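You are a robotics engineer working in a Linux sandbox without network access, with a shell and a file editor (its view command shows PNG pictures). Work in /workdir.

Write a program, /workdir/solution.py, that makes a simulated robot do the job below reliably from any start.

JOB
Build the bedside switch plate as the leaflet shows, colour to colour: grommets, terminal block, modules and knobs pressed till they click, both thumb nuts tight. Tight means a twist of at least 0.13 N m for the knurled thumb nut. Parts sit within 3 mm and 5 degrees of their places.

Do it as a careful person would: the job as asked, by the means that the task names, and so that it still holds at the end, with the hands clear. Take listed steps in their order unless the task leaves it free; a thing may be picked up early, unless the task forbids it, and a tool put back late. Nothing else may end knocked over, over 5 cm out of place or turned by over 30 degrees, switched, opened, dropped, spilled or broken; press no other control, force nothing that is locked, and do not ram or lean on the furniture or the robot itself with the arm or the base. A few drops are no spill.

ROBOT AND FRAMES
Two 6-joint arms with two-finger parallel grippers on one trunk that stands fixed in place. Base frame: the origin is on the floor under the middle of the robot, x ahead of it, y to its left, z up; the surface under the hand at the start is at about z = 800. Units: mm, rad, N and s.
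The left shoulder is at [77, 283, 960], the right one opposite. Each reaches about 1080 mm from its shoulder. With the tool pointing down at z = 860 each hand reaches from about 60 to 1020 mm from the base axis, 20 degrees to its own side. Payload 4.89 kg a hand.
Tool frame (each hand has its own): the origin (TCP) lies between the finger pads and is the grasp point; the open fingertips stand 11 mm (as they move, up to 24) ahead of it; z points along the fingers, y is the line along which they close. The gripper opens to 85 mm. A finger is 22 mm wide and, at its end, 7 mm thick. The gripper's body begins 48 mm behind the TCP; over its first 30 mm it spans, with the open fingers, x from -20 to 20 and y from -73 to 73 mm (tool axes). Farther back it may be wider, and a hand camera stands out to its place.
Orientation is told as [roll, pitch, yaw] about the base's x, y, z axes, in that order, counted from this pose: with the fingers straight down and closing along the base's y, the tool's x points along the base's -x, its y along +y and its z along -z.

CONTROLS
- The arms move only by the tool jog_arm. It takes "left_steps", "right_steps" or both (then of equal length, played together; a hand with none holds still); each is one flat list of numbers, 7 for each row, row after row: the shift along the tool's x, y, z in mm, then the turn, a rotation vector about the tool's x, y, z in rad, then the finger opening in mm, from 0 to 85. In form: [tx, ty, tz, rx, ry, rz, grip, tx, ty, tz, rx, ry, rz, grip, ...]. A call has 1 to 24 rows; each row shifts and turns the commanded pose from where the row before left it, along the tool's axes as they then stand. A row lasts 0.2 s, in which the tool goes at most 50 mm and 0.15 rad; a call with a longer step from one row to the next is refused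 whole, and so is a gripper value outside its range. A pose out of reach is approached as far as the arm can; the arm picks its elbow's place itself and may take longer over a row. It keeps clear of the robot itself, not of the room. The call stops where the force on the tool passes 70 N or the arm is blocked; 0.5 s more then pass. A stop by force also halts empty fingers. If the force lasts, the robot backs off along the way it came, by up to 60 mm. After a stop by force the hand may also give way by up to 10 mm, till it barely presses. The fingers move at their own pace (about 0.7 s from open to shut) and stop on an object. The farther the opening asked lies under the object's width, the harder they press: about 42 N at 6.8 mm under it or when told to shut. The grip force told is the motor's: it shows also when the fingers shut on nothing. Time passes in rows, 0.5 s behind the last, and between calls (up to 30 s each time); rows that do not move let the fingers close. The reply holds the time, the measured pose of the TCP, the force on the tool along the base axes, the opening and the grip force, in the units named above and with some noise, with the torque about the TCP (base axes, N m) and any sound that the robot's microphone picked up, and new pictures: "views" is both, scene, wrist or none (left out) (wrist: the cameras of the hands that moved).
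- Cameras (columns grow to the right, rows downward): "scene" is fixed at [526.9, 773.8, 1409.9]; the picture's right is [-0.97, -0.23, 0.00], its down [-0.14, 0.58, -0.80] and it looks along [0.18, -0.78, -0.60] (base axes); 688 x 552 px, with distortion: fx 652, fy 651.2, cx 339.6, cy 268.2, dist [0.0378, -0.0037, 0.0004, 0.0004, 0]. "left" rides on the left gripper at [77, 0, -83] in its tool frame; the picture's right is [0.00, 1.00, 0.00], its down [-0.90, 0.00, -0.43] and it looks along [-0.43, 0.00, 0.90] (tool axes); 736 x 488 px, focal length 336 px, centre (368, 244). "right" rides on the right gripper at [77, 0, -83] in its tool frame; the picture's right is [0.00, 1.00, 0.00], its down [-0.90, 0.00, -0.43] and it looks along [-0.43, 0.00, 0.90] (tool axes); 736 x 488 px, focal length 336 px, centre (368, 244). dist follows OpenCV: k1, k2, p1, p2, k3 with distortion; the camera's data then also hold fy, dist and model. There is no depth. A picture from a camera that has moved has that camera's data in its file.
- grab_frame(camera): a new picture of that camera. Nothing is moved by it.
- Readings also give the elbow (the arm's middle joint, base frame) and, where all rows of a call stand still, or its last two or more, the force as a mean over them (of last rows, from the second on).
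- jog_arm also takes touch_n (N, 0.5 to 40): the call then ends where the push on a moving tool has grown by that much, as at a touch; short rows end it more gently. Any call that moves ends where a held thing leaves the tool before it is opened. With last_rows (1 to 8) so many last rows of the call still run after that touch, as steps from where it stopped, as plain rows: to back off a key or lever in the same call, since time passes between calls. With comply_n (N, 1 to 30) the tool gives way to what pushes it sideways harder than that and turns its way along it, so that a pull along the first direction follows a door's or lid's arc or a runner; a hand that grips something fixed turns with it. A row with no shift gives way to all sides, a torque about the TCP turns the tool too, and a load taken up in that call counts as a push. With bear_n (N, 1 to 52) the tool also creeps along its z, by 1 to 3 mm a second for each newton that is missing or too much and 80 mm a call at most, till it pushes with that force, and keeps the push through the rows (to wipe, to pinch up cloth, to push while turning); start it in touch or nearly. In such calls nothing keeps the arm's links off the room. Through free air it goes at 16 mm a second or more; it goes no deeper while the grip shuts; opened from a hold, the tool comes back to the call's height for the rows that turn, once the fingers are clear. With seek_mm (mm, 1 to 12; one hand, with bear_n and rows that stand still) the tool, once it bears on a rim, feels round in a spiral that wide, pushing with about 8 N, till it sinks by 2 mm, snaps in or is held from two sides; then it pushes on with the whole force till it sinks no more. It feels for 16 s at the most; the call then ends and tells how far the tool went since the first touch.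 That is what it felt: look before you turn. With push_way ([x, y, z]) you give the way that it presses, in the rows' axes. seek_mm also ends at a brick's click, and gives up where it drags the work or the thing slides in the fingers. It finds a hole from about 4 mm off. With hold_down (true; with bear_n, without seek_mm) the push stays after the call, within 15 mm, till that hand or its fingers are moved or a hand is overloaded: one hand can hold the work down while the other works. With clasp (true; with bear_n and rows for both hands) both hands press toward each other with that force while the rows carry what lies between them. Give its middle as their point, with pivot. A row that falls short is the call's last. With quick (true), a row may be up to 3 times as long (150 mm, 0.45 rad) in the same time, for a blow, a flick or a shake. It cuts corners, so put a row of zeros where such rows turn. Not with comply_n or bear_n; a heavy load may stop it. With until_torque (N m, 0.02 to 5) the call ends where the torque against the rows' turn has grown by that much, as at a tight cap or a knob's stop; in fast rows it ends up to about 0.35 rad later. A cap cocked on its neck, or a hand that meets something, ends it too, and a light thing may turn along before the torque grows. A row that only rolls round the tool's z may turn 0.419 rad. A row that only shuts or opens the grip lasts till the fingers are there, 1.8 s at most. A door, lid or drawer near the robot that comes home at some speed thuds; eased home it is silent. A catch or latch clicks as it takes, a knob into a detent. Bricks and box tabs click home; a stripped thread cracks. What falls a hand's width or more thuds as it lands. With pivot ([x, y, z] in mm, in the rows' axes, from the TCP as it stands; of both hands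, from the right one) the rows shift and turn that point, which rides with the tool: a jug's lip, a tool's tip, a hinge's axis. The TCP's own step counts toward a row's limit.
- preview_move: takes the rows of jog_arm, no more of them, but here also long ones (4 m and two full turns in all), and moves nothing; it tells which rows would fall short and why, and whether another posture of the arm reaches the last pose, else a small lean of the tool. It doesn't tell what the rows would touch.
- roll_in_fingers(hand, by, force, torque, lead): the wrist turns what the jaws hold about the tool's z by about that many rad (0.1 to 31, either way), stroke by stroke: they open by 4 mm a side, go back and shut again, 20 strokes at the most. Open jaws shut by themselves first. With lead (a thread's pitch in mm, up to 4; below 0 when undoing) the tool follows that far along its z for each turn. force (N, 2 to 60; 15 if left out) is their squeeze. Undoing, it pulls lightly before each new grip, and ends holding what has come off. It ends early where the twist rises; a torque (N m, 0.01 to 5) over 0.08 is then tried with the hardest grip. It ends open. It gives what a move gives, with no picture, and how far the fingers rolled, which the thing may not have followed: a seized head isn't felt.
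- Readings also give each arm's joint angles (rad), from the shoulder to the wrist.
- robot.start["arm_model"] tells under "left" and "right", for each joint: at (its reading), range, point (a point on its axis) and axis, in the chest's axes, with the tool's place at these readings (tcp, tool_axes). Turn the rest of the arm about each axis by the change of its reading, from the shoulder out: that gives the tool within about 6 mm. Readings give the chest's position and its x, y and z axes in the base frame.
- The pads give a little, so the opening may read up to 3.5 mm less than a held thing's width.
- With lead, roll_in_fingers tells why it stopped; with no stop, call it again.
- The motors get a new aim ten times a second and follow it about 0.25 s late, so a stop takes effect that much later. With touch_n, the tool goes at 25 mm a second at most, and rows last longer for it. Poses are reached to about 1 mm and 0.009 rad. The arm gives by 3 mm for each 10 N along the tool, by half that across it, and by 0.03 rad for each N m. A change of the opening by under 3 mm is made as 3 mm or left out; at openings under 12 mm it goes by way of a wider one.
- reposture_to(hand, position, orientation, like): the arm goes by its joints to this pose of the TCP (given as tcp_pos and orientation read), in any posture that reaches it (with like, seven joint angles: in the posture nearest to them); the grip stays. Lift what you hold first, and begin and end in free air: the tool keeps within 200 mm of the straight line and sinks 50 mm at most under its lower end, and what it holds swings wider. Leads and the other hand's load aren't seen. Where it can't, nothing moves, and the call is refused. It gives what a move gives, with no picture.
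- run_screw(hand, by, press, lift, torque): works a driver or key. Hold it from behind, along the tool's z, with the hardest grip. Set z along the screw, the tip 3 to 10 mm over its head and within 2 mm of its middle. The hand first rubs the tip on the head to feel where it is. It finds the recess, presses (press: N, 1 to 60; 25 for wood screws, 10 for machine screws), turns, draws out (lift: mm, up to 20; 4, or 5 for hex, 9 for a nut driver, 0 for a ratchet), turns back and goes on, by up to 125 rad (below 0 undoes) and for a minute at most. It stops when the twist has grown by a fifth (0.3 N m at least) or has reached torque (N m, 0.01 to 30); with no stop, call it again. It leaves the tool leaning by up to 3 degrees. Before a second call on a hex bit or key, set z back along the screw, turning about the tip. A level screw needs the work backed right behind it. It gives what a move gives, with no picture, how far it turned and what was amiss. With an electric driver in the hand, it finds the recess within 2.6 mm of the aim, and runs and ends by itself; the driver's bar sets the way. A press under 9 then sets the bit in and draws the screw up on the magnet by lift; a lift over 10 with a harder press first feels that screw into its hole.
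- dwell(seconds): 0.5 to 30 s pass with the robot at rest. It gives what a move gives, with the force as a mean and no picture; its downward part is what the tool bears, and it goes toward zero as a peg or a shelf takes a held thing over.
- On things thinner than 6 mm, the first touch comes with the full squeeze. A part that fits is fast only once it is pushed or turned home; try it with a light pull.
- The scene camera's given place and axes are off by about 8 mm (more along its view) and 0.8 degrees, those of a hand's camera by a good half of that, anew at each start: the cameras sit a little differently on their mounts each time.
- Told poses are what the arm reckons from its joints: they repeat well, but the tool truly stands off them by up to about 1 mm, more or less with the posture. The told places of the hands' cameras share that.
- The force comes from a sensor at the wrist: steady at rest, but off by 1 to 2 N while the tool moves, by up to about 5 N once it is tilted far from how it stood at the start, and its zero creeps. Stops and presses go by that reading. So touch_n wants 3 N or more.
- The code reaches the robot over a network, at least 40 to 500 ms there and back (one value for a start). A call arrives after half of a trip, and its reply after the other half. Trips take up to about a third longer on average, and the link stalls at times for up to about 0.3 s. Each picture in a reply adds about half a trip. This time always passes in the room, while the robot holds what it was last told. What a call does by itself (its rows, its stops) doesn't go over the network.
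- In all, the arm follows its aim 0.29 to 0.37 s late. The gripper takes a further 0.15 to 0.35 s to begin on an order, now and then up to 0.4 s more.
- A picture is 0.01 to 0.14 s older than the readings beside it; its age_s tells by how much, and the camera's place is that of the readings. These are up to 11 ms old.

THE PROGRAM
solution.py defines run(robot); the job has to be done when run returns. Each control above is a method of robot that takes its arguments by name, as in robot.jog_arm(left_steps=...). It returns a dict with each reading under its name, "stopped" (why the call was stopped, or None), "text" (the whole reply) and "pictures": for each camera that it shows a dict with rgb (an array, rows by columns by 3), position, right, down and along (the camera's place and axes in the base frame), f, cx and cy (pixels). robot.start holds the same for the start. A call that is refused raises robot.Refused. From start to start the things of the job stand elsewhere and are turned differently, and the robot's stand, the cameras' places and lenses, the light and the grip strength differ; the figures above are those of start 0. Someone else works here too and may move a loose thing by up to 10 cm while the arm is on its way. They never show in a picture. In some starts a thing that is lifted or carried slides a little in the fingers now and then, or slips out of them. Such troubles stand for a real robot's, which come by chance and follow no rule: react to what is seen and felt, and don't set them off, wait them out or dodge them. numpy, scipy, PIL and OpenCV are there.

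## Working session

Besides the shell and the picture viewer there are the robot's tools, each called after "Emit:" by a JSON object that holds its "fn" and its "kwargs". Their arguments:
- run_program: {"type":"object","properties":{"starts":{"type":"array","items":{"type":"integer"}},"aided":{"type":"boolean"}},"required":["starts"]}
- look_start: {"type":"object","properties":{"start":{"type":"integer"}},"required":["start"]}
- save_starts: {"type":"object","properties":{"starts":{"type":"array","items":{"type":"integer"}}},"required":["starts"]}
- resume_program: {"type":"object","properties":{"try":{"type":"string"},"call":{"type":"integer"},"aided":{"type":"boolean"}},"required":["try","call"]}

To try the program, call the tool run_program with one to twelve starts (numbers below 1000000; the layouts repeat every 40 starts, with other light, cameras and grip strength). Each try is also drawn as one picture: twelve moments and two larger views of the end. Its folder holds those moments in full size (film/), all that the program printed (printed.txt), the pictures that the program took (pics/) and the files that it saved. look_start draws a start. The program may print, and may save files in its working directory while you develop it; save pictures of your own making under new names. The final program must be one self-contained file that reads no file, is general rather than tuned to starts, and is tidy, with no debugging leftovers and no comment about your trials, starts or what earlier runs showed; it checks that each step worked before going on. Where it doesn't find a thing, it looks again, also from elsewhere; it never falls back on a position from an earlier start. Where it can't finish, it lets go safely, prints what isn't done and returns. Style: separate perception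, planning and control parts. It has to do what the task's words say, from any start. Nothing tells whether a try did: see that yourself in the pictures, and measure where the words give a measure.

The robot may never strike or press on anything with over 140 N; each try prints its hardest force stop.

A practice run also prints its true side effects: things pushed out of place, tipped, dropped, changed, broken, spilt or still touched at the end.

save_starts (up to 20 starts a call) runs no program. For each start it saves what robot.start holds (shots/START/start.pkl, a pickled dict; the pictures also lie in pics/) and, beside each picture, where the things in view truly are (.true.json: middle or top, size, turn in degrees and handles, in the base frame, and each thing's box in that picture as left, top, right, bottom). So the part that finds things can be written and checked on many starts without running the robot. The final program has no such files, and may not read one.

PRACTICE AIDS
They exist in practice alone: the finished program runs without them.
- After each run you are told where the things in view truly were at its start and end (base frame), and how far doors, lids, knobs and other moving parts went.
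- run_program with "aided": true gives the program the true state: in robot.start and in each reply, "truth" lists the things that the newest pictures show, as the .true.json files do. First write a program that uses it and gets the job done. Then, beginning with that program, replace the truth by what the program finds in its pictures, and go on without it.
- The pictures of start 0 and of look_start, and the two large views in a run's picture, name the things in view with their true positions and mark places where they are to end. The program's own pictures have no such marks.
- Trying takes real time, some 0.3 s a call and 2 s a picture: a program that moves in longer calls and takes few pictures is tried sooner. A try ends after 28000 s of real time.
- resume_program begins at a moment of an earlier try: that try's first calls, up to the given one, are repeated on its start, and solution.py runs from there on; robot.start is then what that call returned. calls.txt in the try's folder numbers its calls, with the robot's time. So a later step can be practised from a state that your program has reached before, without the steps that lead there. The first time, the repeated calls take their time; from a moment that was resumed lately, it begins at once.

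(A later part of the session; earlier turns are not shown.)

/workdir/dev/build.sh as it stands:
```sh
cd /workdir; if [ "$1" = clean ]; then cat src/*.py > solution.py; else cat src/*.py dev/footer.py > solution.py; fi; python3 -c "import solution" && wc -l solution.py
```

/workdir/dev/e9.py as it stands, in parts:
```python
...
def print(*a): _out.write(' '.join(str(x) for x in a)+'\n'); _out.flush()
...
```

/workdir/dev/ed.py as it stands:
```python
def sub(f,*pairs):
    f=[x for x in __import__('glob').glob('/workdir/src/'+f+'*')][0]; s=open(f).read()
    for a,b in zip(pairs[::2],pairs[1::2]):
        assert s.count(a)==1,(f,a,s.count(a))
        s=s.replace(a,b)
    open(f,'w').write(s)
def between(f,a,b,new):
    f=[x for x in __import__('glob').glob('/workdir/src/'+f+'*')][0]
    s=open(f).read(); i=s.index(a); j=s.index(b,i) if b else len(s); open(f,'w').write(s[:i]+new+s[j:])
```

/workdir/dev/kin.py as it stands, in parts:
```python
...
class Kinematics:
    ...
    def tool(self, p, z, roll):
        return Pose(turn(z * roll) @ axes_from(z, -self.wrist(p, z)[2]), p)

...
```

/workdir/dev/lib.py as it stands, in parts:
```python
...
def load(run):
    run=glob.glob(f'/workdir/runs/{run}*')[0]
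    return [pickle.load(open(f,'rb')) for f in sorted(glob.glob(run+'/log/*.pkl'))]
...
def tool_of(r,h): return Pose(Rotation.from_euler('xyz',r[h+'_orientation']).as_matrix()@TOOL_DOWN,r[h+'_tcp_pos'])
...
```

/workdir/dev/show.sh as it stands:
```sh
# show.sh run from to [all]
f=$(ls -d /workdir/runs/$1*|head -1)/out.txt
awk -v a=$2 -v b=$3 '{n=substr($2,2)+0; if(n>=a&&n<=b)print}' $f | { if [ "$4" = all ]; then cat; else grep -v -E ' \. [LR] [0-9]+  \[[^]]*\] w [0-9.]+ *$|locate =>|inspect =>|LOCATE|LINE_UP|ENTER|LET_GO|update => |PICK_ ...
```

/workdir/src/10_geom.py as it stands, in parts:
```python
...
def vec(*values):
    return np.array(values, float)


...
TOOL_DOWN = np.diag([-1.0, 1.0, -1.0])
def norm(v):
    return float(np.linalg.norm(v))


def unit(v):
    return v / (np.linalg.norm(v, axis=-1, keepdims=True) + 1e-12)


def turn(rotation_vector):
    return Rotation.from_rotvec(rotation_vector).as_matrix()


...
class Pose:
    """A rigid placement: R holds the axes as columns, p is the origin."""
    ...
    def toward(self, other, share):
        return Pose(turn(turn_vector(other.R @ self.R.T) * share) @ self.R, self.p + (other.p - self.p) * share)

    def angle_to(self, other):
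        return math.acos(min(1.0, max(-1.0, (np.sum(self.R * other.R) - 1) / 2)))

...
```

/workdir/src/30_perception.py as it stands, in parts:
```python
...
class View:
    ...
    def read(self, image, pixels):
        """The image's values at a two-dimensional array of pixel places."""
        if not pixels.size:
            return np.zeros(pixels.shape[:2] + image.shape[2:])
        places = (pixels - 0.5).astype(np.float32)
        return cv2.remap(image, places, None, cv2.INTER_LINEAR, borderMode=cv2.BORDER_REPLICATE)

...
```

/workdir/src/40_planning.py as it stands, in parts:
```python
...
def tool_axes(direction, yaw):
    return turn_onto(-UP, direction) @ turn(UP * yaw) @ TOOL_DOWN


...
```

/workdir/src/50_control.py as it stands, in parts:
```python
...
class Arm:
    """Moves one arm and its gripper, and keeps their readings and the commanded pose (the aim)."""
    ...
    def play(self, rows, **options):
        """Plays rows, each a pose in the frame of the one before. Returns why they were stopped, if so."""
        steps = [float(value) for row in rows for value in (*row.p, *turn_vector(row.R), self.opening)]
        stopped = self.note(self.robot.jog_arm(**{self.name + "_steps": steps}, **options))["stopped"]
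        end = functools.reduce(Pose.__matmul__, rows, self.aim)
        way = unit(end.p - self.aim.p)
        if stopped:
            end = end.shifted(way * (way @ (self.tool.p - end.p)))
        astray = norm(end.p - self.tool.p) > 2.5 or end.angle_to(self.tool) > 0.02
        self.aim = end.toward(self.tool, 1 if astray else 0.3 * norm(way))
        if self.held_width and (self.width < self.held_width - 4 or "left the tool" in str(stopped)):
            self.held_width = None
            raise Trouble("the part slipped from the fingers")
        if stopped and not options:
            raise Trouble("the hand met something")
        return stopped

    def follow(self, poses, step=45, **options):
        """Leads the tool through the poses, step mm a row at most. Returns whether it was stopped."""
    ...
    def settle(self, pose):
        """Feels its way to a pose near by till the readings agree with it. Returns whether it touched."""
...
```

Emit:
{"fn": "run_program", "kwargs": {"starts": [1,5,6,8,9,14,29,37], "aided": true}}

```text
start 1: the program ran to its end; ended at 191 s after 76 calls; force stops 0; side effects: grid grommet0 is still touched; picture: runs/019_start1/film.png
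truly, at the start (base frame, mm): grey grid frame middle [830.0, 265.0, 816.0], turned -90.0 degrees; brass faceplate middle [935.0, 277.0, 824.0], turned -80.0 degrees; rubber cable grommet middle [760.0, 195.0, 820.0], turned -90.0 degrees; rubber cable grommet middle [767.0, 91.0, 820.0], turned -83.0 degrees; earth terminal block middle [779.0, 234.0, 819.0], turned -129.0 degrees; rocker switch module middle [887.0, -300.0, 824.0], turned -90.0 degrees; red dimmer module middle [949.0, 119.0, 824.0], turned 165.0 degrees; blue dimmer module middle [883.0, -182.0, 824.0], turned 82.0 degrees; charger module middle [986.0, -109.0, 824.0], turned -1.0 degrees; knurled thumb nut middle [702.0, -121.0, 809.0], turned -82.0 degrees; red dimmer knob middle [699.0, -270.0, 811.0], turned 94.0 degrees; knurled thumb nut middle [841.0, -262.0, 819.0], turned -67.0 degrees; blue dimmer knob middle [773.0, -258.0, 820.0], turned 105.0 degrees; drill driver chuck middle [937.0, 460.0, 1007.0], turned to -0.0 degrees (shut 0.0, open 360.0); mounted steel back box middle [850.0, 40.0, 851.0], turned -90.0 degrees; switch kit board middle [860.0, 40.0, 810.0], turned -90.0 degrees
truly, at the end (base frame, mm): grey grid frame middle [830.0, 265.0, 816.0], turned -90.0 degrees; brass faceplate middle [935.0, 277.0, 824.0], turned -80.0 degrees; rubber cable grommet middle [761.0, 194.0, 832.0], turned -91.0 degrees; rubber cable grommet middle [767.0, 91.0, 820.0], turned -83.0 degrees; earth terminal block middle [778.0, 231.0, 819.0], turned -128.0 degrees; rocker switch module middle [887.0, -300.0, 824.0], turned -90.0 degrees; red dimmer module middle [949.0, 119.0, 824.0], turned 165.0 degrees; blue dimmer module middle [883.0, -182.0, 824.0], turned 82.0 degrees; charger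 module middle [986.0, -109.0, 824.0], turned -1.0 degrees; knurled thumb nut middle [702.0, -121.0, 809.0], turned -82.0 degrees; red dimmer knob middle [699.0, -270.0, 811.0], turned 94.0 degrees; knurled thumb nut middle [841.0, -262.0, 819.0], turned -67.0 degrees; blue dimmer knob middle [773.0, -258.0, 820.0], turned 105.0 degrees; mounted steel back box middle [850.0, 40.0, 851.0], turned -90.0 degrees; switch kit board middle [860.0, 40.0, 810.0], turned -90.0 degrees; drill driver chuck middle [937.0, 460.0, 1007.0], turned to -0.0 degrees (shut 0.0, open 360.0)
truly, parts that move: drill driver chuck turns from 0 (shut) to 360 (open) degrees: -0 at the start, -0 to -0 on the way, -0 at the end; drill driver trigger slides from 0 (shut) to 8 (open) mm: -0 at the start, -0 to -0 on the way, -0 at the end; arbor press ram slides from 0 (shut) to 40 (open) mm: -0 at the start, -0 to -0 on the way, -0 at the end; fluted dowel slides from 0 (shut) to 25 (open) mm: 0 at the start, 0 to 0 on the way, 0 at the end
^^^^^
  File "solution.py", line 88, in toward
    return Pose(turn(turn_vector(other.R @ self.R.T) * share) @ self.R, self.p + (other.p - self.p) * share)
                     ~~~~~~~~~~~^^^^^^^^^^^^^^^^^^^^
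  File "solution.py", line 42, in turn_vector
    return Rotation.from_matrix(matrix).as_rotvec()
           ~~~~~~~~~~~~~~~~~~~~^^^^^^^^
  File "scipy/spatial/transform/_rotation.pyx", line 1143, in scipy.spatial.transform._rotation.Rotation.from_matrix
ValueError: Non-positive determinant (left-handed or null coordinate frame) in rotation matrix 0: [[0. 0. 0.]
 [0. 0. 0.]
 [0. 0. 0.]].

t 191 calls 77

start 5: the program ran to its end; ended at 164 s after 74 calls; force stops 0; side effects: grid grommet0 is still touched; picture: runs/019_start5/film.png
truly, at the start (base frame, mm): grey grid frame middle [730.0, 215.0, 816.0], turned -90.0 degrees; brass faceplate middle [823.0, 197.0, 824.0], turned 67.0 degrees; rubber cable grommet middle [666.0, -38.0, 820.0], turned 164.0 degrees; rubber cable grommet middle [655.0, 143.0, 820.0], turned 97.0 degrees; earth terminal block middle [660.0, 255.0, 819.0], turned -90.0 degrees; rocker switch module middle [813.0, -382.0, 819.0], turned -103.0 degrees; red dimmer module middle [851.0, -7.0, 824.0], turned 76.0 degrees; blue dimmer module middle [877.0, -223.0, 824.0], turned -158.0 degrees; charger module middle [871.0, -72.0, 824.0], turned -138.0 degrees; knurled thumb nut middle [807.0, -307.0, 819.0], turned -15.0 degrees; red dimmer knob middle [588.0, -289.0, 808.0], turned -133.0 degrees; knurled thumb nut middle [713.0, -304.0, 819.0], turned -125.0 degrees; blue dimmer knob middle [706.0, -356.0, 820.0], turned 36.0 degrees; glue gun switch middle [750.0, -620.0, 949.0], turned to -8.0 degrees (shut -8.0, open 8.0); arbor press ram middle [975.0, -330.0, 990.0], slid to -0.0 (shut 0.0, open 40.0); glue gun middle [736.0, -596.0, 873.0], turned -150.0 degrees
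truly, at the end (base frame, mm): grey grid frame middle [730.0, 215.0, 816.0], turned -90.0 degrees; brass faceplate middle [823.0, 197.0, 824.0], turned 67.0 degrees; rubber cable grommet middle [666.0, -38.0, 871.0], turned 165.0 degrees; rubber cable grommet middle [655.0, 143.0, 820.0], turned 97.0 degrees; earth terminal block middle [660.0, 255.0, 819.0], turned -90.0 degrees; rocker switch module middle [813.0, -382.0, 819.0], turned -103.0 degrees; red dimmer module middle [851.0, -7.0, 824.0], turned 76.0 degrees; blue dimmer module middle [877.0, -223.0, 824.0], turned -158.0 degrees; charger module middle [871.0, -72.0, 824.0], turned -138.0 degrees; knurled thumb nut middle [807.0, -307.0, 819.0], turned -15.0 degrees; red dimmer knob middle [588.0, -289.0, 808.0], turned -133.0 degrees; knurled thumb nut middle [713.0, -304.0, 819.0], turned -125.0 degrees; blue dimmer knob middle [706.0, -356.0, 820.0], turned 36.0 degrees; mounted steel back box middle [750.0, -10.0, 851.0], turned -90.0 degrees; switch kit board middle [760.0, -10.0, 810.0], turned -90.0 degrees; bedside switch plate leaflet middle [1041.0, -18.0, 933.0], turned -90.0 degrees
truly, parts that move: glue gun switch turns from -8 (shut) to 8 (open) degrees: -8 at the start, -8 to -8 on the way, -8 at the end; arbor press ram slides from 0 (shut) to 40 (open) mm: -0 at the start, -0 to -0 on the way, -0 at the end; drill driver direction switch slides from 0 (shut) to 8 (open) mm: 0 at the start, 0 to 0 on the way, 0 at the end; laser level switch turns from -8 (shut) to 8 (open) degrees: -8 at the start, -8 to -8 on the way, -8 at the end; drill driver battery release button slides from 0 (shut) to 4 (open) mm: -0 at the start, -0 to -0 on the way, -0 at the end; drill driver chuck turns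 from 0 (shut) to 360 (open) degrees: -0 at the start, -0 to -0 on the way, -0 at the end; fluted dowel slides from 0 (shut) to 25 (open) mm: 0 at the start, 0 to 0 on the way, 0 at the end
e 1383, in play
    steps = [float(value) for row in rows for value in (*row.p, *turn_vector(row.R), self.opening)]
                                                                 ~~~~~~~~~~~^^^^^^^
  File "solution.py", line 42, in turn_vector
    return Rotation.from_matrix(matrix).as_rotvec()
           ~~~~~~~~~~~~~~~~~~~~^^^^^^^^
  File "scipy/spatial/transform/_rotation.pyx", line 1143, in scipy.spatial.transform._rotation.Rotation.from_matrix
ValueError: Non-positive determinant (left-handed or null coordinate frame) in rotation matrix 0: [[ 0. -0.  0.]
 [-0.  0. -0.]
 [ 0. -0.  0.]].

t 164 calls 75

start 6: the program ran to its end; ended at 200 s after 76 calls; force stops 0; side effects: grid grommet0 is still touched; picture: runs/019_start6/film.png
truly, at the start (base frame, mm): grey grid frame middle [780.0, 315.0, 816.0], turned -90.0 degrees; brass faceplate middle [894.0, 341.0, 824.0], turned 87.0 degrees; rubber cable grommet middle [710.0, 245.0, 820.0], turned -90.0 degrees; rubber cable grommet middle [726.0, 280.0, 820.0], turned -172.0 degrees; earth terminal block middle [736.0, 358.0, 819.0], turned 93.0 degrees; rocker switch module middle [935.0, -215.0, 824.0], turned 153.0 degrees; red dimmer module middle [903.0, 40.0, 824.0], turned 179.0 degrees; blue dimmer module middle [929.0, -157.0, 824.0], turned -156.0 degrees; charger module middle [909.0, -80.0, 824.0], turned 140.0 degrees; knurled thumb nut middle [880.0, -233.0, 819.0], turned -125.0 degrees; red dimmer knob middle [771.0, -87.0, 820.0], turned -79.0 degrees; knurled thumb nut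 middle [783.0, -264.0, 819.0], turned 52.0 degrees; blue dimmer knob middle [639.0, -96.0, 808.0], turned 44.0 degrees; drill driver chuck middle [887.0, 510.0, 1007.0], turned to -0.0 degrees (shut 0.0, open 360.0); mounted steel back box middle [800.0, 90.0, 851.0], turned -90.0 degrees
truly, at the end (base frame, mm): grey grid frame middle [780.0, 315.0, 816.0], turned -90.0 degrees; brass faceplate middle [894.0, 341.0, 824.0], turned 87.0 degrees; rubber cable grommet middle [710.0, 245.0, 869.0], turned -89.0 degrees; rubber cable grommet middle [726.0, 280.0, 820.0], turned -172.0 degrees; earth terminal block middle [736.0, 358.0, 819.0], turned 93.0 degrees; rocker switch module middle [935.0, -215.0, 824.0], turned 153.0 degrees; red dimmer module middle [903.0, 40.0, 824.0], turned 179.0 degrees; blue dimmer module middle [929.0, -157.0, 824.0], turned -156.0 degrees; charger module middle [909.0, -80.0, 824.0], turned 140.0 degrees; knurled thumb nut middle [880.0, -233.0, 819.0], turned -125.0 degrees; red dimmer knob middle [771.0, -87.0, 820.0], turned -79.0 degrees; knurled thumb nut middle [783.0, -264.0, 819.0], turned 52.0 degrees; blue dimmer knob middle [639.0, -96.0, 808.0], turned 44.0 degrees; mounted steel back box middle [800.0, 90.0, 851.0], turned -90.0 degrees; switch kit board middle [810.0, 90.0, 810.0], turned -90.0 degrees; drill driver chuck middle [887.0, 510.0, 1007.0], turned to -0.0 degrees (shut 0.0, open 360.0)
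truly, parts that move: drill driver chuck turns from 0 (shut) to 360 (open) degrees: -0 at the start, -0 to -0 on the way, -0 at the end; drill driver trigger slides from 0 (shut) to 8 (open) mm: -0 at the start, -0 to -0 on the way, -0 at the end; drill driver battery release button slides from 0 (shut) to 4 (open) mm: -0 at the start, -0 to -0 on the way, -0 at the end; arbor press ram slides from 0 (shut) to 40 (open) mm: -0 at the start, -0 to -0 on the way, -0 at the end; fluted dowel slides from 0 (shut) to 25 (open) mm: 0 at the start, 0 to 0 on the way, 0 at the end; glue gun trigger slides from 0 (shut) to 12 (open) mm: -0 at the start, -0 to -0 on the way, -0 at the end
e 1383, in play
    steps = [float(value) for row in rows for value in (*row.p, *turn_vector(row.R), self.opening)]
                                                                 ~~~~~~~~~~~^^^^^^^
  File "solution.py", line 42, in turn_vector
    return Rotation.from_matrix(matrix).as_rotvec()
           ~~~~~~~~~~~~~~~~~~~~^^^^^^^^
  File "scipy/spatial/transform/_rotation.pyx", line 1143, in scipy.spatial.transform._rotation.Rotation.from_matrix
ValueError: Non-positive determinant (left-handed or null coordinate frame) in rotation matrix 0: [[ 0.  0. -0.]
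 [ 0.  0. -0.]
 [-0. -0.  0.]].

t 200 calls 77

start 8: the program ran to its end; ended at 184 s after 74 calls; force stops 0; side effects: grid grommet1 is still touched; picture: runs/019_start8/film.png
truly, at the start (base frame, mm): grey grid frame middle [680.0, 265.0, 816.0], turned -90.0 degrees; brass faceplate middle [791.0, 298.0, 824.0], turned 98.0 degrees; rubber cable grommet middle [601.0, -23.0, 820.0], turned -150.0 degrees; rubber cable grommet middle [628.0, 185.0, 820.0], turned 65.0 degrees; earth terminal block middle [610.0, 305.0, 819.0], turned -90.0 degrees; rocker switch module middle [725.0, -190.0, 824.0], turned -98.0 degrees; red dimmer module middle [718.0, -110.0, 824.0], turned -170.0 degrees; blue dimmer module middle [831.0, -249.0, 824.0], turned -145.0 degrees; charger module middle [782.0, -28.0, 824.0], turned 22.0 degrees; knurled thumb nut middle [625.0, -106.0, 819.0], turned -163.0 degrees; red dimmer knob middle [635.0, -262.0, 820.0], turned 89.0 degrees; knurled thumb nut middle [542.0, -172.0, 807.0], turned -165.0 degrees; blue dimmer knob middle [676.0, -179.0, 820.0], turned 26.0 degrees; drill driver chuck middle [787.0, 460.0, 1007.0], turned to -0.0 degrees (shut 0.0, open 360.0); mounted steel back box middle [700.0, 40.0, 851.0], turned -90.0 degrees; switch kit board middle [710.0, 40.0, 810.0], turned -90.0 degrees
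truly, at the end (base frame, mm): grey grid frame middle [680.0, 265.0, 816.0], turned -90.0 degrees; brass faceplate middle [791.0, 298.0, 824.0], turned 98.0 degrees; rubber cable grommet middle [601.0, -23.0, 820.0], turned -150.0 degrees; rubber cable grommet middle [628.0, 184.0, 871.0], turned 64.0 degrees; earth terminal block middle [610.0, 305.0, 819.0], turned -90.0 degrees; rocker switch module middle [725.0, -190.0, 824.0], turned -98.0 degrees; red dimmer module middle [718.0, -110.0, 824.0], turned -170.0 degrees; blue dimmer module middle [831.0, -249.0, 824.0], turned -145.0 degrees; charger module middle [782.0, -28.0, 824.0], turned 22.0 degrees; knurled thumb nut middle [625.0, -106.0, 819.0], turned -163.0 degrees; red dimmer knob middle [635.0, -262.0, 820.0], turned 89.0 degrees; knurled thumb nut middle [542.0, -172.0, 807.0], turned -165.0 degrees; blue dimmer knob middle [676.0, -179.0, 820.0], turned 26.0 degrees; mounted steel back box middle [700.0, 40.0, 851.0], turned -90.0 degrees; switch kit board middle [710.0, 40.0, 810.0], turned -90.0 degrees; drill driver chuck middle [787.0, 460.0, 1007.0], turned to -0.0 degrees (shut 0.0, open 360.0)
truly, parts that move: drill driver chuck turns from 0 (shut) to 360 (open) degrees: -0 at the start, -0 to -0 on the way, -0 at the end; drill driver direction switch slides from 0 (shut) to 8 (open) mm: 0 at the start, 0 to 0 on the way, 0 at the end; drill driver trigger slides from 0 (shut) to 8 (open) mm: -0 at the start, -0 to -0 on the way, -0 at the end; drill driver battery release button slides from 0 (shut) to 4 (open) mm: -0 at the start, -0 to -0 on the way, -0 at the end; arbor press ram slides from 0 (shut) to 40 (open) mm: -0 at the start, -0 to -0 on the way, -0 at the end; fluted dowel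 slides from 0 (shut) to 25 (open) mm: 0 at the start, 0 to 0 on the way, 0 at the end
ile "solution.py", line 88, in toward
    return Pose(turn(turn_vector(other.R @ self.R.T) * share) @ self.R, self.p + (other.p - self.p) * share)
                     ~~~~~~~~~~~^^^^^^^^^^^^^^^^^^^^
  File "solution.py", line 42, in turn_vector
    return Rotation.from_matrix(matrix).as_rotvec()
           ~~~~~~~~~~~~~~~~~~~~^^^^^^^^
  File "scipy/spatial/transform/_rotation.pyx", line 1143, in scipy.spatial.transform._rotation.Rotation.from_matrix
ValueError: Non-positive determinant (left-handed or null coordinate frame) in rotation matrix 0: [[-0.  0.  0.]
 [-0.  0.  0.]
 [-0.  0.  0.]].

t 184 calls 75

start 9: the program ran to its end; ended at 223 s after 86 calls; force stops 0; side effects: none; picture: runs/019_start9/film.png
truly, at the start (base frame, mm): grey grid frame middle [830.0, 365.0, 816.0], turned -90.0 degrees; brass faceplate middle [925.0, 365.0, 824.0], turned -90.0 degrees; rubber cable grommet middle [767.0, 272.0, 820.0], turned 6.0 degrees; rubber cable grommet middle [768.0, 316.0, 820.0], turned 37.0 degrees; earth terminal block middle [782.0, 396.0, 819.0], turned 103.0 degrees; rocker switch module middle [962.0, -108.0, 824.0], turned -134.0 degrees; red dimmer module middle [976.0, 100.0, 824.0], turned -94.0 degrees; blue dimmer module middle [903.0, -210.0, 824.0], turned 92.0 degrees; charger module middle [974.0, 142.0, 824.0], turned -100.0 degrees; knurled thumb nut middle [792.0, -12.0, 819.0], turned 25.0 degrees; red dimmer knob middle [751.0, -187.0, 820.0], turned 86.0 degrees; knurled thumb nut middle [810.0, -247.0, 807.0], turned 44.0 degrees; blue dimmer knob middle [777.0, -135.0, 820.0], turned 12.0 degrees; drill driver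 chuck middle [937.0, 560.0, 1007.0], turned to -0.0 degrees (shut 0.0, open 360.0)
truly, at the end (base frame, mm): grey grid frame middle [830.0, 365.0, 816.0], turned -90.0 degrees; brass faceplate middle [925.0, 365.0, 824.0], turned -90.0 degrees; rubber cable grommet middle [767.0, 272.0, 820.0], turned 6.0 degrees; rubber cable grommet middle [768.0, 316.0, 820.0], turned 37.0 degrees; earth terminal block middle [782.0, 396.0, 819.0], turned 103.0 degrees; rocker switch module middle [962.0, -108.0, 824.0], turned -134.0 degrees; red dimmer module middle [976.0, 100.0, 824.0], turned -94.0 degrees; blue dimmer module middle [903.0, -210.0, 824.0], turned 92.0 degrees; knurled thumb nut middle [792.0, -12.0, 819.0], turned 25.0 degrees; red dimmer knob middle [751.0, -187.0, 820.0], turned 86.0 degrees; knurled thumb nut middle [810.0, -247.0, 807.0], turned 44.0 degrees; blue dimmer knob middle [777.0, -135.0, 820.0], turned 12.0 degrees; arbor press ram middle [1075.0, -180.0, 990.0], slid to -0.0 (shut 0.0, open 40.0); fluted dowel middle [1075.0, -180.0, 882.0], slid to 0.0 (shut 0.0, open 25.0); dowel joint block middle [1075.0, -180.0, 850.0], turned -90.0 degrees; arbor press lever middle [1125.0, -228.0, 1108.0], turned to -0.0 degrees (shut 0.0, open 100.0)
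truly, parts that move: drill driver chuck turns from 0 (shut) to 360 (open) degrees: -0 at the start, -0 to -0 on the way, -0 at the end; drill driver trigger slides from 0 (shut) to 8 (open) mm: -0 at the start, -0 to -0 on the way, -0 at the end; drill driver battery release button slides from 0 (shut) to 4 (open) mm: -0 at the start, -0 to -0 on the way, -0 at the end; arbor press ram slides from 0 (shut) to 40 (open) mm: -0 at the start, -0 to -0 on the way, -0 at the end; fluted dowel slides from 0 (shut) to 25 (open) mm: 0 at the start, 0 to 0 on the way, 0 at the end; glue gun trigger slides from 0 (shut) to 12 (open) mm: -0 at the start, -0 to -0 on the way, -0 at the end; arbor press lever turns from 0 (shut) to 100 (open) degrees: -0 at the start, -0 to -0 on the way, -0 at the end
^^^^^
  File "solution.py", line 88, in toward
    return Pose(turn(turn_vector(other.R @ self.R.T) * share) @ self.R, self.p + (other.p - self.p) * share)
                     ~~~~~~~~~~~^^^^^^^^^^^^^^^^^^^^
  File "solution.py", line 42, in turn_vector
    return Rotation.from_matrix(matrix).as_rotvec()
           ~~~~~~~~~~~~~~~~~~~~^^^^^^^^
  File "scipy/spatial/transform/_rotation.pyx", line 1143, in scipy.spatial.transform._rotation.Rotation.from_matrix
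ValueError: Non-positive determinant (left-handed or null coordinate frame) in rotation matrix 0: [[0. 0. 0.]
 [0. 0. 0.]
 [0. 0. 0.]].

t 222 calls 87

start 14: the program ran to its end; ended at 192 s after 75 calls; force stops 0; side effects: none; picture: runs/019_start14/film.png
truly, at the start (base frame, mm): grey grid frame middle [780.0, 265.0, 816.0], turned -90.0 degrees; brass faceplate middle [875.0, 265.0, 824.0], turned -90.0 degrees; rubber cable grommet middle [708.0, 210.0, 820.0], turned 127.0 degrees; rubber cable grommet middle [717.0, 52.0, 820.0], turned 149.0 degrees; earth terminal block middle [709.0, 253.0, 819.0], turned 91.0 degrees; rocker switch module middle [818.0, -316.0, 824.0], turned -172.0 degrees; red dimmer module middle [922.0, -66.0, 824.0], turned 99.0 degrees; blue dimmer module middle [851.0, -198.0, 824.0], turned -126.0 degrees; charger module middle [849.0, -108.0, 824.0], turned -102.0 degrees; knurled thumb nut middle [758.0, -97.0, 819.0], turned 140.0 degrees; red dimmer knob middle [771.0, -303.0, 820.0], turned 41.0 degrees; knurled thumb nut middle [647.0, -136.0, 807.0], turned -59.0 degrees; blue dimmer knob middle [632.0, -236.0, 808.0], turned -98.0 degrees; mounted steel back box middle [800.0, 40.0, 851.0], turned -90.0 degrees; switch kit board middle [810.0, 40.0, 810.0], turned -90.0 degrees
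truly, at the end (base frame, mm): grey grid frame middle [780.0, 265.0, 816.0], turned -90.0 degrees; brass faceplate middle [875.0, 265.0, 824.0], turned -90.0 degrees; rubber cable grommet middle [708.0, 210.0, 820.0], turned 127.0 degrees; rubber cable grommet middle [717.0, 52.0, 820.0], turned 149.0 degrees; earth terminal block middle [709.0, 253.0, 819.0], turned 91.0 degrees; rocker switch module middle [818.0, -316.0, 824.0], turned -172.0 degrees; red dimmer module middle [922.0, -66.0, 824.0], turned 99.0 degrees; blue dimmer module middle [851.0, -198.0, 824.0], turned -126.0 degrees; charger module middle [849.0, -108.0, 824.0], turned -102.0 degrees; knurled thumb nut middle [758.0, -97.0, 819.0], turned 140.0 degrees; red dimmer knob middle [771.0, -303.0, 820.0], turned 41.0 degrees; knurled thumb nut middle [647.0, -136.0, 807.0], turned -59.0 degrees; blue dimmer knob middle [632.0, -236.0, 808.0], turned -98.0 degrees; mounted steel back box middle [800.0, 40.0, 851.0], turned -90.0 degrees; switch kit board middle [810.0, 40.0, 810.0], turned -90.0 degrees; bedside switch plate leaflet middle [1080.0, 64.0, 933.0], turned -89.0 degrees
truly, parts that move: drill driver chuck turns from 0 (shut) to 360 (open) degrees: -0 at the start, -0 to -0 on the way, -0 at the end; drill driver trigger slides from 0 (shut) to 8 (open) mm: -0 at the start, -0 to -0 on the way, -0 at the end; drill driver battery release button slides from 0 (shut) to 4 (open) mm: -0 at the start, -0 to -0 on the way, -0 at the end; arbor press ram slides from 0 (shut) to 40 (open) mm: -0 at the start, -0 to -0 on the way, -0 at the end; fluted dowel slides from 0 (shut) to 25 (open) mm: 0 at the start, 0 to 0 on the way, 0 at the end; glue gun trigger slides from 0 (shut) to 12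 (open) mm: -0 at the start, -0 to -0 on the way, -0 at the end
e 1383, in play
    steps = [float(value) for row in rows for value in (*row.p, *turn_vector(row.R), self.opening)]
                                                                 ~~~~~~~~~~~^^^^^^^
  File "solution.py", line 42, in turn_vector
    return Rotation.from_matrix(matrix).as_rotvec()
           ~~~~~~~~~~~~~~~~~~~~^^^^^^^^
  File "scipy/spatial/transform/_rotation.pyx", line 1143, in scipy.spatial.transform._rotation.Rotation.from_matrix
ValueError: Non-positive determinant (left-handed or null coordinate frame) in rotation matrix 0: [[ 0.  0. -0.]
 [ 0.  0. -0.]
 [-0. -0.  0.]].

t 192 calls 76

start 29: the program ran to its end; ended at 174 s after 73 calls; force stops 0; side effects: grid grommet0 is still touched; picture: runs/019_start29/film.png
truly, at the start (base frame, mm): grey grid frame middle [699.0, 287.0, 816.0], turned -88.0 degrees; brass faceplate middle [775.0, 315.0, 824.0], turned -90.0 degrees; rubber cable grommet middle [600.0, 238.0, 820.0], turned 116.0 degrees; rubber cable grommet middle [610.0, 295.0, 820.0], turned -90.0 degrees; earth terminal block middle [606.0, 337.0, 819.0], turned -99.0 degrees; rocker switch module middle [827.0, -223.0, 824.0], turned -80.0 degrees; red dimmer module middle [819.0, -42.0, 824.0], turned -124.0 degrees; blue dimmer module middle [822.0, -106.0, 824.0], turned -147.0 degrees; charger module middle [833.0, 112.0, 824.0], turned -14.0 degrees; knurled thumb nut middle [731.0, -156.0, 819.0], turned -1.0 degrees; red dimmer knob middle [682.0, -282.0, 813.0], turned -54.0 degrees; knurled thumb nut middle [551.0, -199.0, 809.0], turned -88.0 degrees; blue dimmer knob middle [524.0, -84.0, 808.0], turned -160.0 degrees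; drill driver chuck middle [787.0, 510.0, 1007.0], turned to -0.0 degrees (shut 0.0, open 360.0); drill driver trigger middle [882.0, 510.0, 959.0], slid to -0.0 (shut 0.0, open 8.0); drill driver middle [895.0, 510.0, 944.0], turned 90.0 degrees
truly, at the end (base frame, mm): grey grid frame middle [699.0, 287.0, 816.0], turned -88.0 degrees; brass faceplate middle [775.0, 315.0, 824.0], turned -90.0 degrees; rubber cable grommet middle [599.0, 237.0, 872.0], turned 116.0 degrees; rubber cable grommet middle [610.0, 295.0, 820.0], turned -90.0 degrees; earth terminal block middle [606.0, 337.0, 819.0], turned -99.0 degrees; rocker switch module middle [827.0, -223.0, 824.0], turned -80.0 degrees; red dimmer module middle [819.0, -42.0, 824.0], turned -124.0 degrees; blue dimmer module middle [822.0, -106.0, 824.0], turned -147.0 degrees; charger module middle [833.0, 112.0, 824.0], turned -14.0 degrees; knurled thumb nut middle [731.0, -156.0, 819.0], turned -1.0 degrees; red dimmer knob middle [682.0, -282.0, 813.0], turned -54.0 degrees; knurled thumb nut middle [551.0, -199.0, 809.0], turned -88.0 degrees; blue dimmer knob middle [524.0, -84.0, 808.0], turned -160.0 degrees; mounted steel back box middle [700.0, 90.0, 851.0], turned -90.0 degrees; switch kit board middle [710.0, 90.0, 810.0], turned -90.0 degrees; drill driver chuck middle [787.0, 510.0, 1007.0], turned to -0.0 degrees (shut 0.0, open 360.0)
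truly, parts that move: drill driver chuck turns from 0 (shut) to 360 (open) degrees: -0 at the start, -0 to -0 on the way, -0 at the end; drill driver trigger slides from 0 (shut) to 8 (open) mm: -0 at the start, -0 to -0 on the way, -0 at the end; drill driver direction switch slides from 0 (shut) to 8 (open) mm: 0 at the start, 0 to 0 on the way, 0 at the end; glue gun switch turns from -8 (shut) to 8 (open) degrees: -8 at the start, -8 to -8 on the way, -8 at the end; glue gun trigger slides from 0 (shut) to 12 (open) mm: -0 at the start, -0 to -0 on the way, -0 at the end; arbor press ram slides from 0 (shut) to 40 (open) mm: -0 at the start, -0 to -0 on the way, -0 at the end; fluted dowel slides from 0 (shut) to 25 (open) mm: 0 at the start, 0 to 0 on the way, 0 at the end
.py", line 1383, in play
    steps = [float(value) for row in rows for value in (*row.p, *turn_vector(row.R), self.opening)]
                                                                 ~~~~~~~~~~~^^^^^^^
  File "solution.py", line 42, in turn_vector
    return Rotation.from_matrix(matrix).as_rotvec()
           ~~~~~~~~~~~~~~~~~~~~^^^^^^^^
  File "scipy/spatial/transform/_rotation.pyx", line 1143, in scipy.spatial.transform._rotation.Rotation.from_matrix
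ValueError: Non-positive determinant (left-handed or null coordinate frame) in rotation matrix 0: [[0. 0. 0.]
 [0. 0. 0.]
 [0. 0. 0.]].

t 174 calls 74

start 37: the program ran to its end; ended at 208 s after 76 calls; force stops 0; side effects: none; picture: runs/019_start37/film.png
truly, at the start (base frame, mm): grey grid frame middle [780.0, 315.0, 816.0], turned -90.0 degrees; brass faceplate middle [858.0, 344.0, 824.0], turned -97.0 degrees; rubber cable grommet middle [710.0, 245.0, 820.0], turned -90.0 degrees; rubber cable grommet middle [726.0, 300.0, 820.0], turned 124.0 degrees; earth terminal block middle [706.0, 182.0, 819.0], turned 74.0 degrees; rocker switch module middle [931.0, -214.0, 824.0], turned -69.0 degrees; red dimmer module middle [790.0, -75.0, 834.0], turned -90.0 degrees; blue dimmer module middle [913.0, -135.0, 824.0], turned 92.0 degrees; charger module middle [888.0, -42.0, 824.0], turned 41.0 degrees; knurled thumb nut middle [650.0, -48.0, 809.0], turned 92.0 degrees; red dimmer knob middle [750.0, -250.0, 820.0], turned -159.0 degrees; knurled thumb nut middle [711.0, -161.0, 819.0], turned 159.0 degrees; blue dimmer knob middle [795.0, -154.0, 820.0], turned 129.0 degrees; drill driver chuck middle [887.0, 510.0, 1007.0], turned to -0.0 degrees (shut 0.0, open 360.0); mounted steel back box middle [800.0, 90.0, 851.0], turned -90.0 degrees; switch kit board middle [810.0, 90.0, 810.0], turned -90.0 degrees
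truly, at the end (base frame, mm): grey grid frame middle [780.0, 315.0, 816.0], turned -90.0 degrees; brass faceplate middle [858.0, 344.0, 824.0], turned -97.0 degrees; rubber cable grommet middle [710.0, 245.0, 820.0], turned -90.0 degrees; rubber cable grommet middle [726.0, 300.0, 820.0], turned 124.0 degrees; earth terminal block middle [706.0, 182.0, 819.0], turned 74.0 degrees; rocker switch module middle [931.0, -214.0, 824.0], turned -69.0 degrees; red dimmer module middle [790.0, -75.0, 834.0], turned -90.0 degrees; blue dimmer module middle [913.0, -135.0, 824.0], turned 92.0 degrees; charger module middle [888.0, -42.0, 824.0], turned 41.0 degrees; knurled thumb nut middle [650.0, -48.0, 809.0], turned 92.0 degrees; red dimmer knob middle [750.0, -250.0, 820.0], turned -159.0 degrees; knurled thumb nut middle [711.0, -161.0, 819.0], turned 159.0 degrees; blue dimmer knob middle [795.0, -154.0, 820.0], turned 129.0 degrees; mounted steel back box middle [800.0, 90.0, 851.0], turned -90.0 degrees; switch kit board middle [810.0, 90.0, 810.0], turned -90.0 degrees; drill driver chuck middle [887.0, 510.0, 1007.0], turned to -0.0 degrees (shut 0.0, open 360.0)
truly, parts that move: drill driver chuck turns from 0 (shut) to 360 (open) degrees: -0 at the start, -0 to -0 on the way, -0 at the end; drill driver battery release button slides from 0 (shut) to 4 (open) mm: -0 at the start, -0 to -0 on the way, -0 at the end; laser level switch turns from -8 (shut) to 8 (open) degrees: -8 at the start, -8 to -8 on the way, -8 at the end; arbor press ram slides from 0 (shut) to 40 (open) mm: -0 at the start, -0 to -0 on the way, -0 at the end; fluted dowel slides from 0 (shut) to 25 (open) mm: 0 at the start, 0 to 0 on the way, 0 at the end; glue gun trigger slides from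 0 (shut) to 12 (open) mm: -0 at the start, -0 to -0 on the way, -0 at the end
ile "solution.py", line 88, in toward
    return Pose(turn(turn_vector(other.R @ self.R.T) * share) @ self.R, self.p + (other.p - self.p) * share)
                     ~~~~~~~~~~~^^^^^^^^^^^^^^^^^^^^
  File "solution.py", line 42, in turn_vector
    return Rotation.from_matrix(matrix).as_rotvec()
           ~~~~~~~~~~~~~~~~~~~~^^^^^^^^
  File "scipy/spatial/transform/_rotation.pyx", line 1143, in scipy.spatial.transform._rotation.Rotation.from_matrix
ValueError: Non-positive determinant (left-handed or null coordinate frame) in rotation matrix 0: [[ 0. -0. -0.]
 [-0.  0.  0.]
 [-0.  0.  0.]].

t 208 calls 77
```

```bash
cd /workdir && python3 - <<'E'
exec(open('/workdir/dev/ed.py').read())
sub('50','self.aim = end.toward(self.tool, 1 if astray else 0.3 * norm(way))','self.aim = self.tool if astray else self.tool.toward(end, 1 - 0.3 * norm(way))')
E
bash dev/build.sh; bash dev/show.sh 019_start5 55 80 all
cat > /tmp/m.py <<'E'
exec(open('/workdir/dev/lib.py').read())
st=pickle.load(open('/workdir/shots/0/start.pkl','rb'))
class Rob:
    start=st
    def __init__(s): s.t=tool_of(st,'left'); s.rng=np.random.default_rng(0)
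    def jog_arm(s,left_steps,**k):
        for r in np.reshape(left_steps,(-1,7)): s.t=s.t@Pose(turn(r[3:6]),r[:3])
        e=Rotation.from_matrix(s.t.R@TOOL_DOWN.T).as_euler('xyz')
        return {'left_orientation':(e+s.rng.normal(0,.002,3)).round(3),'left_tcp_pos':(s.t.p+s.rng.normal(0,.3,3)).round(1),'left_gripper_width':85,'left_wrist_force':[0,0,0],'stopped':None}
r=Rob(); a=Arm(r,'left'); rng=np.random.default_rng(1)
for i in range(600):
    g=Pose(tool_axes(unit(vec(*rng.normal(0,.3,2),-1)),rng.uniform(-2,2)),rng.normal((700,100,950),60)); a.follow([g]); a.settle(g)
print(np.abs(a.aim.R@a.aim.R.T-np.eye(3)).max(), r.t.p+a.bias-g.p, r.t.angle_to(g))
E
python3 /tmp/m.py
```

```text
1974 solution.py
 115.0 #56 . R 5 [661.8, -391.0, 1002.2] w 85.2 
 116.9 #58 . R 5 [811.4, -390.9, 1002.0] w 85.2 
 116.9 #59 sweep => [6 views] 
 116.9 #59 update => None (14.7s)
 116.9 #59 faceplate [822. 198. 824.] sc 1.03 e 0.60 f 0.75 tilt 0 ( 0) d [-0.6 0.9 0. ] 
 116.9 #59 grid frame [729. 216. 817.] sc 1.17 e 0.64 f 0.80 tilt 0 ( 0) d [-0.8 1.3 0.6] 
 116.9 #59 red dimmer [849. -7. 823.] sc 0.83 e 0.40 f 0.82 tilt 90 ( 90) d [-1.8 0.2 -0.6] 
 116.9 #59 blue dimmer [ 877. -223. 824.] sc 0.99 e 0.52 f 0.87 tilt 90 ( 90) d [ 0.3 -0.3 -0.4] 
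 116.9 #59 rocker switch [ 813. -382. 819.] sc 0.88 e 0.54 f 0.73 tilt 102 (104) d [ 0.1 -0.4 -0.2] 
 116.9 #59 charger [871. -72. 824.] sc 0.85 e 0.45 f 0.86 tilt 90 ( 90) d [-0.1 0.3 -0.1] 
 116.9 #59 terminal block [659. 257. 820.] sc 1.04 e 0.51 f 0.69 tilt 0 ( 0) d [-0.5 1.5 1.1] 
 116.9 #59 red knob [ 588. -289. 807.] sc 1.42 e 0.76 f 0.81 tilt 0 ( 0) d [-0.1 0.1 -0.5] 
 116.9 #59 blue knob [ 706. -356. 820.] sc 1.42 e 0.72 f 0.88 tilt 0 ( 0) d [ 0.1 0.1 -0.2] 
 116.9 #59 grommet [654. 144. 821.] sc 1.05 e 0.62 f 0.86 tilt 0 ( 0) d [-0.9 1.5 0.6] 
 116.9 #59 grommet [665. -38. 819.] sc 1.05 e 0.62 f 0.85 tilt 0 ( 0) d [-0.6 0.1 -1.4] 
 116.9 #59 thumb nut [ 807. -307. 818.] sc 1.24 e 0.64 f 0.68 tilt 0 ( 0) d [ 0.4 -0.4 -0.8] 
 116.9 #59 thumb nut [ 713. -304. 819.] sc 1.19 e 0.57 f 0.69 tilt 0 ( 0) d [ 0.3 -0.1 -0.3] 
 116.9 #59 FIT_PART grommet [ 0. 40. 0.]
 116.9 #59 LOCATE grommet [ 0. 40. 0.]
 116.9 #59 plan => Carry(right grommet lean 0 w 19/35 -> [750. 29. 832.] lean 0 final grip [ 0. 0. 31.5]) (0.1s)
 116.9 #59 INSPECT grommet [665. -38. 819.] sc 1.05 e 0.62 f 0.85 tilt 0 ( 0) d [-0.6 0.1 -1.4] 
 134.7 #60 . R 10 [671.7, -36.8, 899.1] w 85.2 
 138.6 #62 . R 15 [666.0, -31.8, 914.8] w 85.2 
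 139.6 #63 . R 1 [665.4, -31.6, 899.0] w 85.2 
 139.6 #64 update => None (0.7s)
 139.6 #64 grommet [655. 143. 820.] sc 1.17 e 0.70 f 0.94 tilt 0 ( 0) d [ 0.4 0.5 -0.5] 
 139.6 #64 grommet [666. -39. 820.] sc 1.20 e 0.73 f 0.93 tilt 0 ( 0) d [ 0.3 -0.7 -0.1] 
 139.6 #64 inspect => grommet [666. -39. 820.] sc 1.20 e 0.73 f 0.93 tilt 0 ( 0) d [ 0.3 -0.7 -0.1] 
 139.6 #64 locate => grommet [666. -39. 820.] sc 1.20 e 0.73 f 0.93 tilt 0 ( 0) d [ 0.3 -0.7 -0.1] 
 139.6 #64 plan => Carry(right grommet lean 0 w 19/35 -> [750. 29. 832.] lean 0 final grip [ 0. 0. 31.5]) (0.1s)
 139.6 #64 PICK_UP Carry(right grommet lean 0 w 19/35 -> [750. 29. 832.] lean 0 final grip [ 0. 0. 31.5])
 142.2 #65 . R 1 [665.3, -31.6, 914.7] w 34.8 
 145.3 #66 . R 12 [666.5, -38.7, 891.7] w 34.8 
 146.2 #67 . R 1 [666.2, -38.7, 879.4] w 34.8 
 146.2 #68 track => (P[666.2 -38.8 811.9] r[ 0. -0.1 -53.1], 0.78) (0.0s)
 148.6 #69 . R 7 {'touch_n': 6} [666.3, -38.4, 845.4] w 34.8 
 149.5 #70 . R 1 {'touch_n': 6} [666.3, -38.2, 843.3] w 34.8 
 151.5 #71 . R 1 [666.2, -38.2, 843.2] w 18.7 
 153.1 #72 . R 4 {'touch_n': 12} [666.4, -38.1, 855.4] w 18.7 
 153.1 #72 INSERT Carry(right grommet lean 0 w 19/35 -> [750. 29. 832.] lean 0 final grip [ 0. 0.1 31.1])
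 158.6 #73 . R 24 [666.0, -38.1, 894.2] w 18.7 
 164.2 #74 . R 24 [666.0, -38.1, 894.2] w 18.7 
 164.2 #74 Traceback (most recent call last):
 164.2 #74 END
2.220446049250313e-16 [-0.18  0.11 -0.13] 0.0005810069737164379
```

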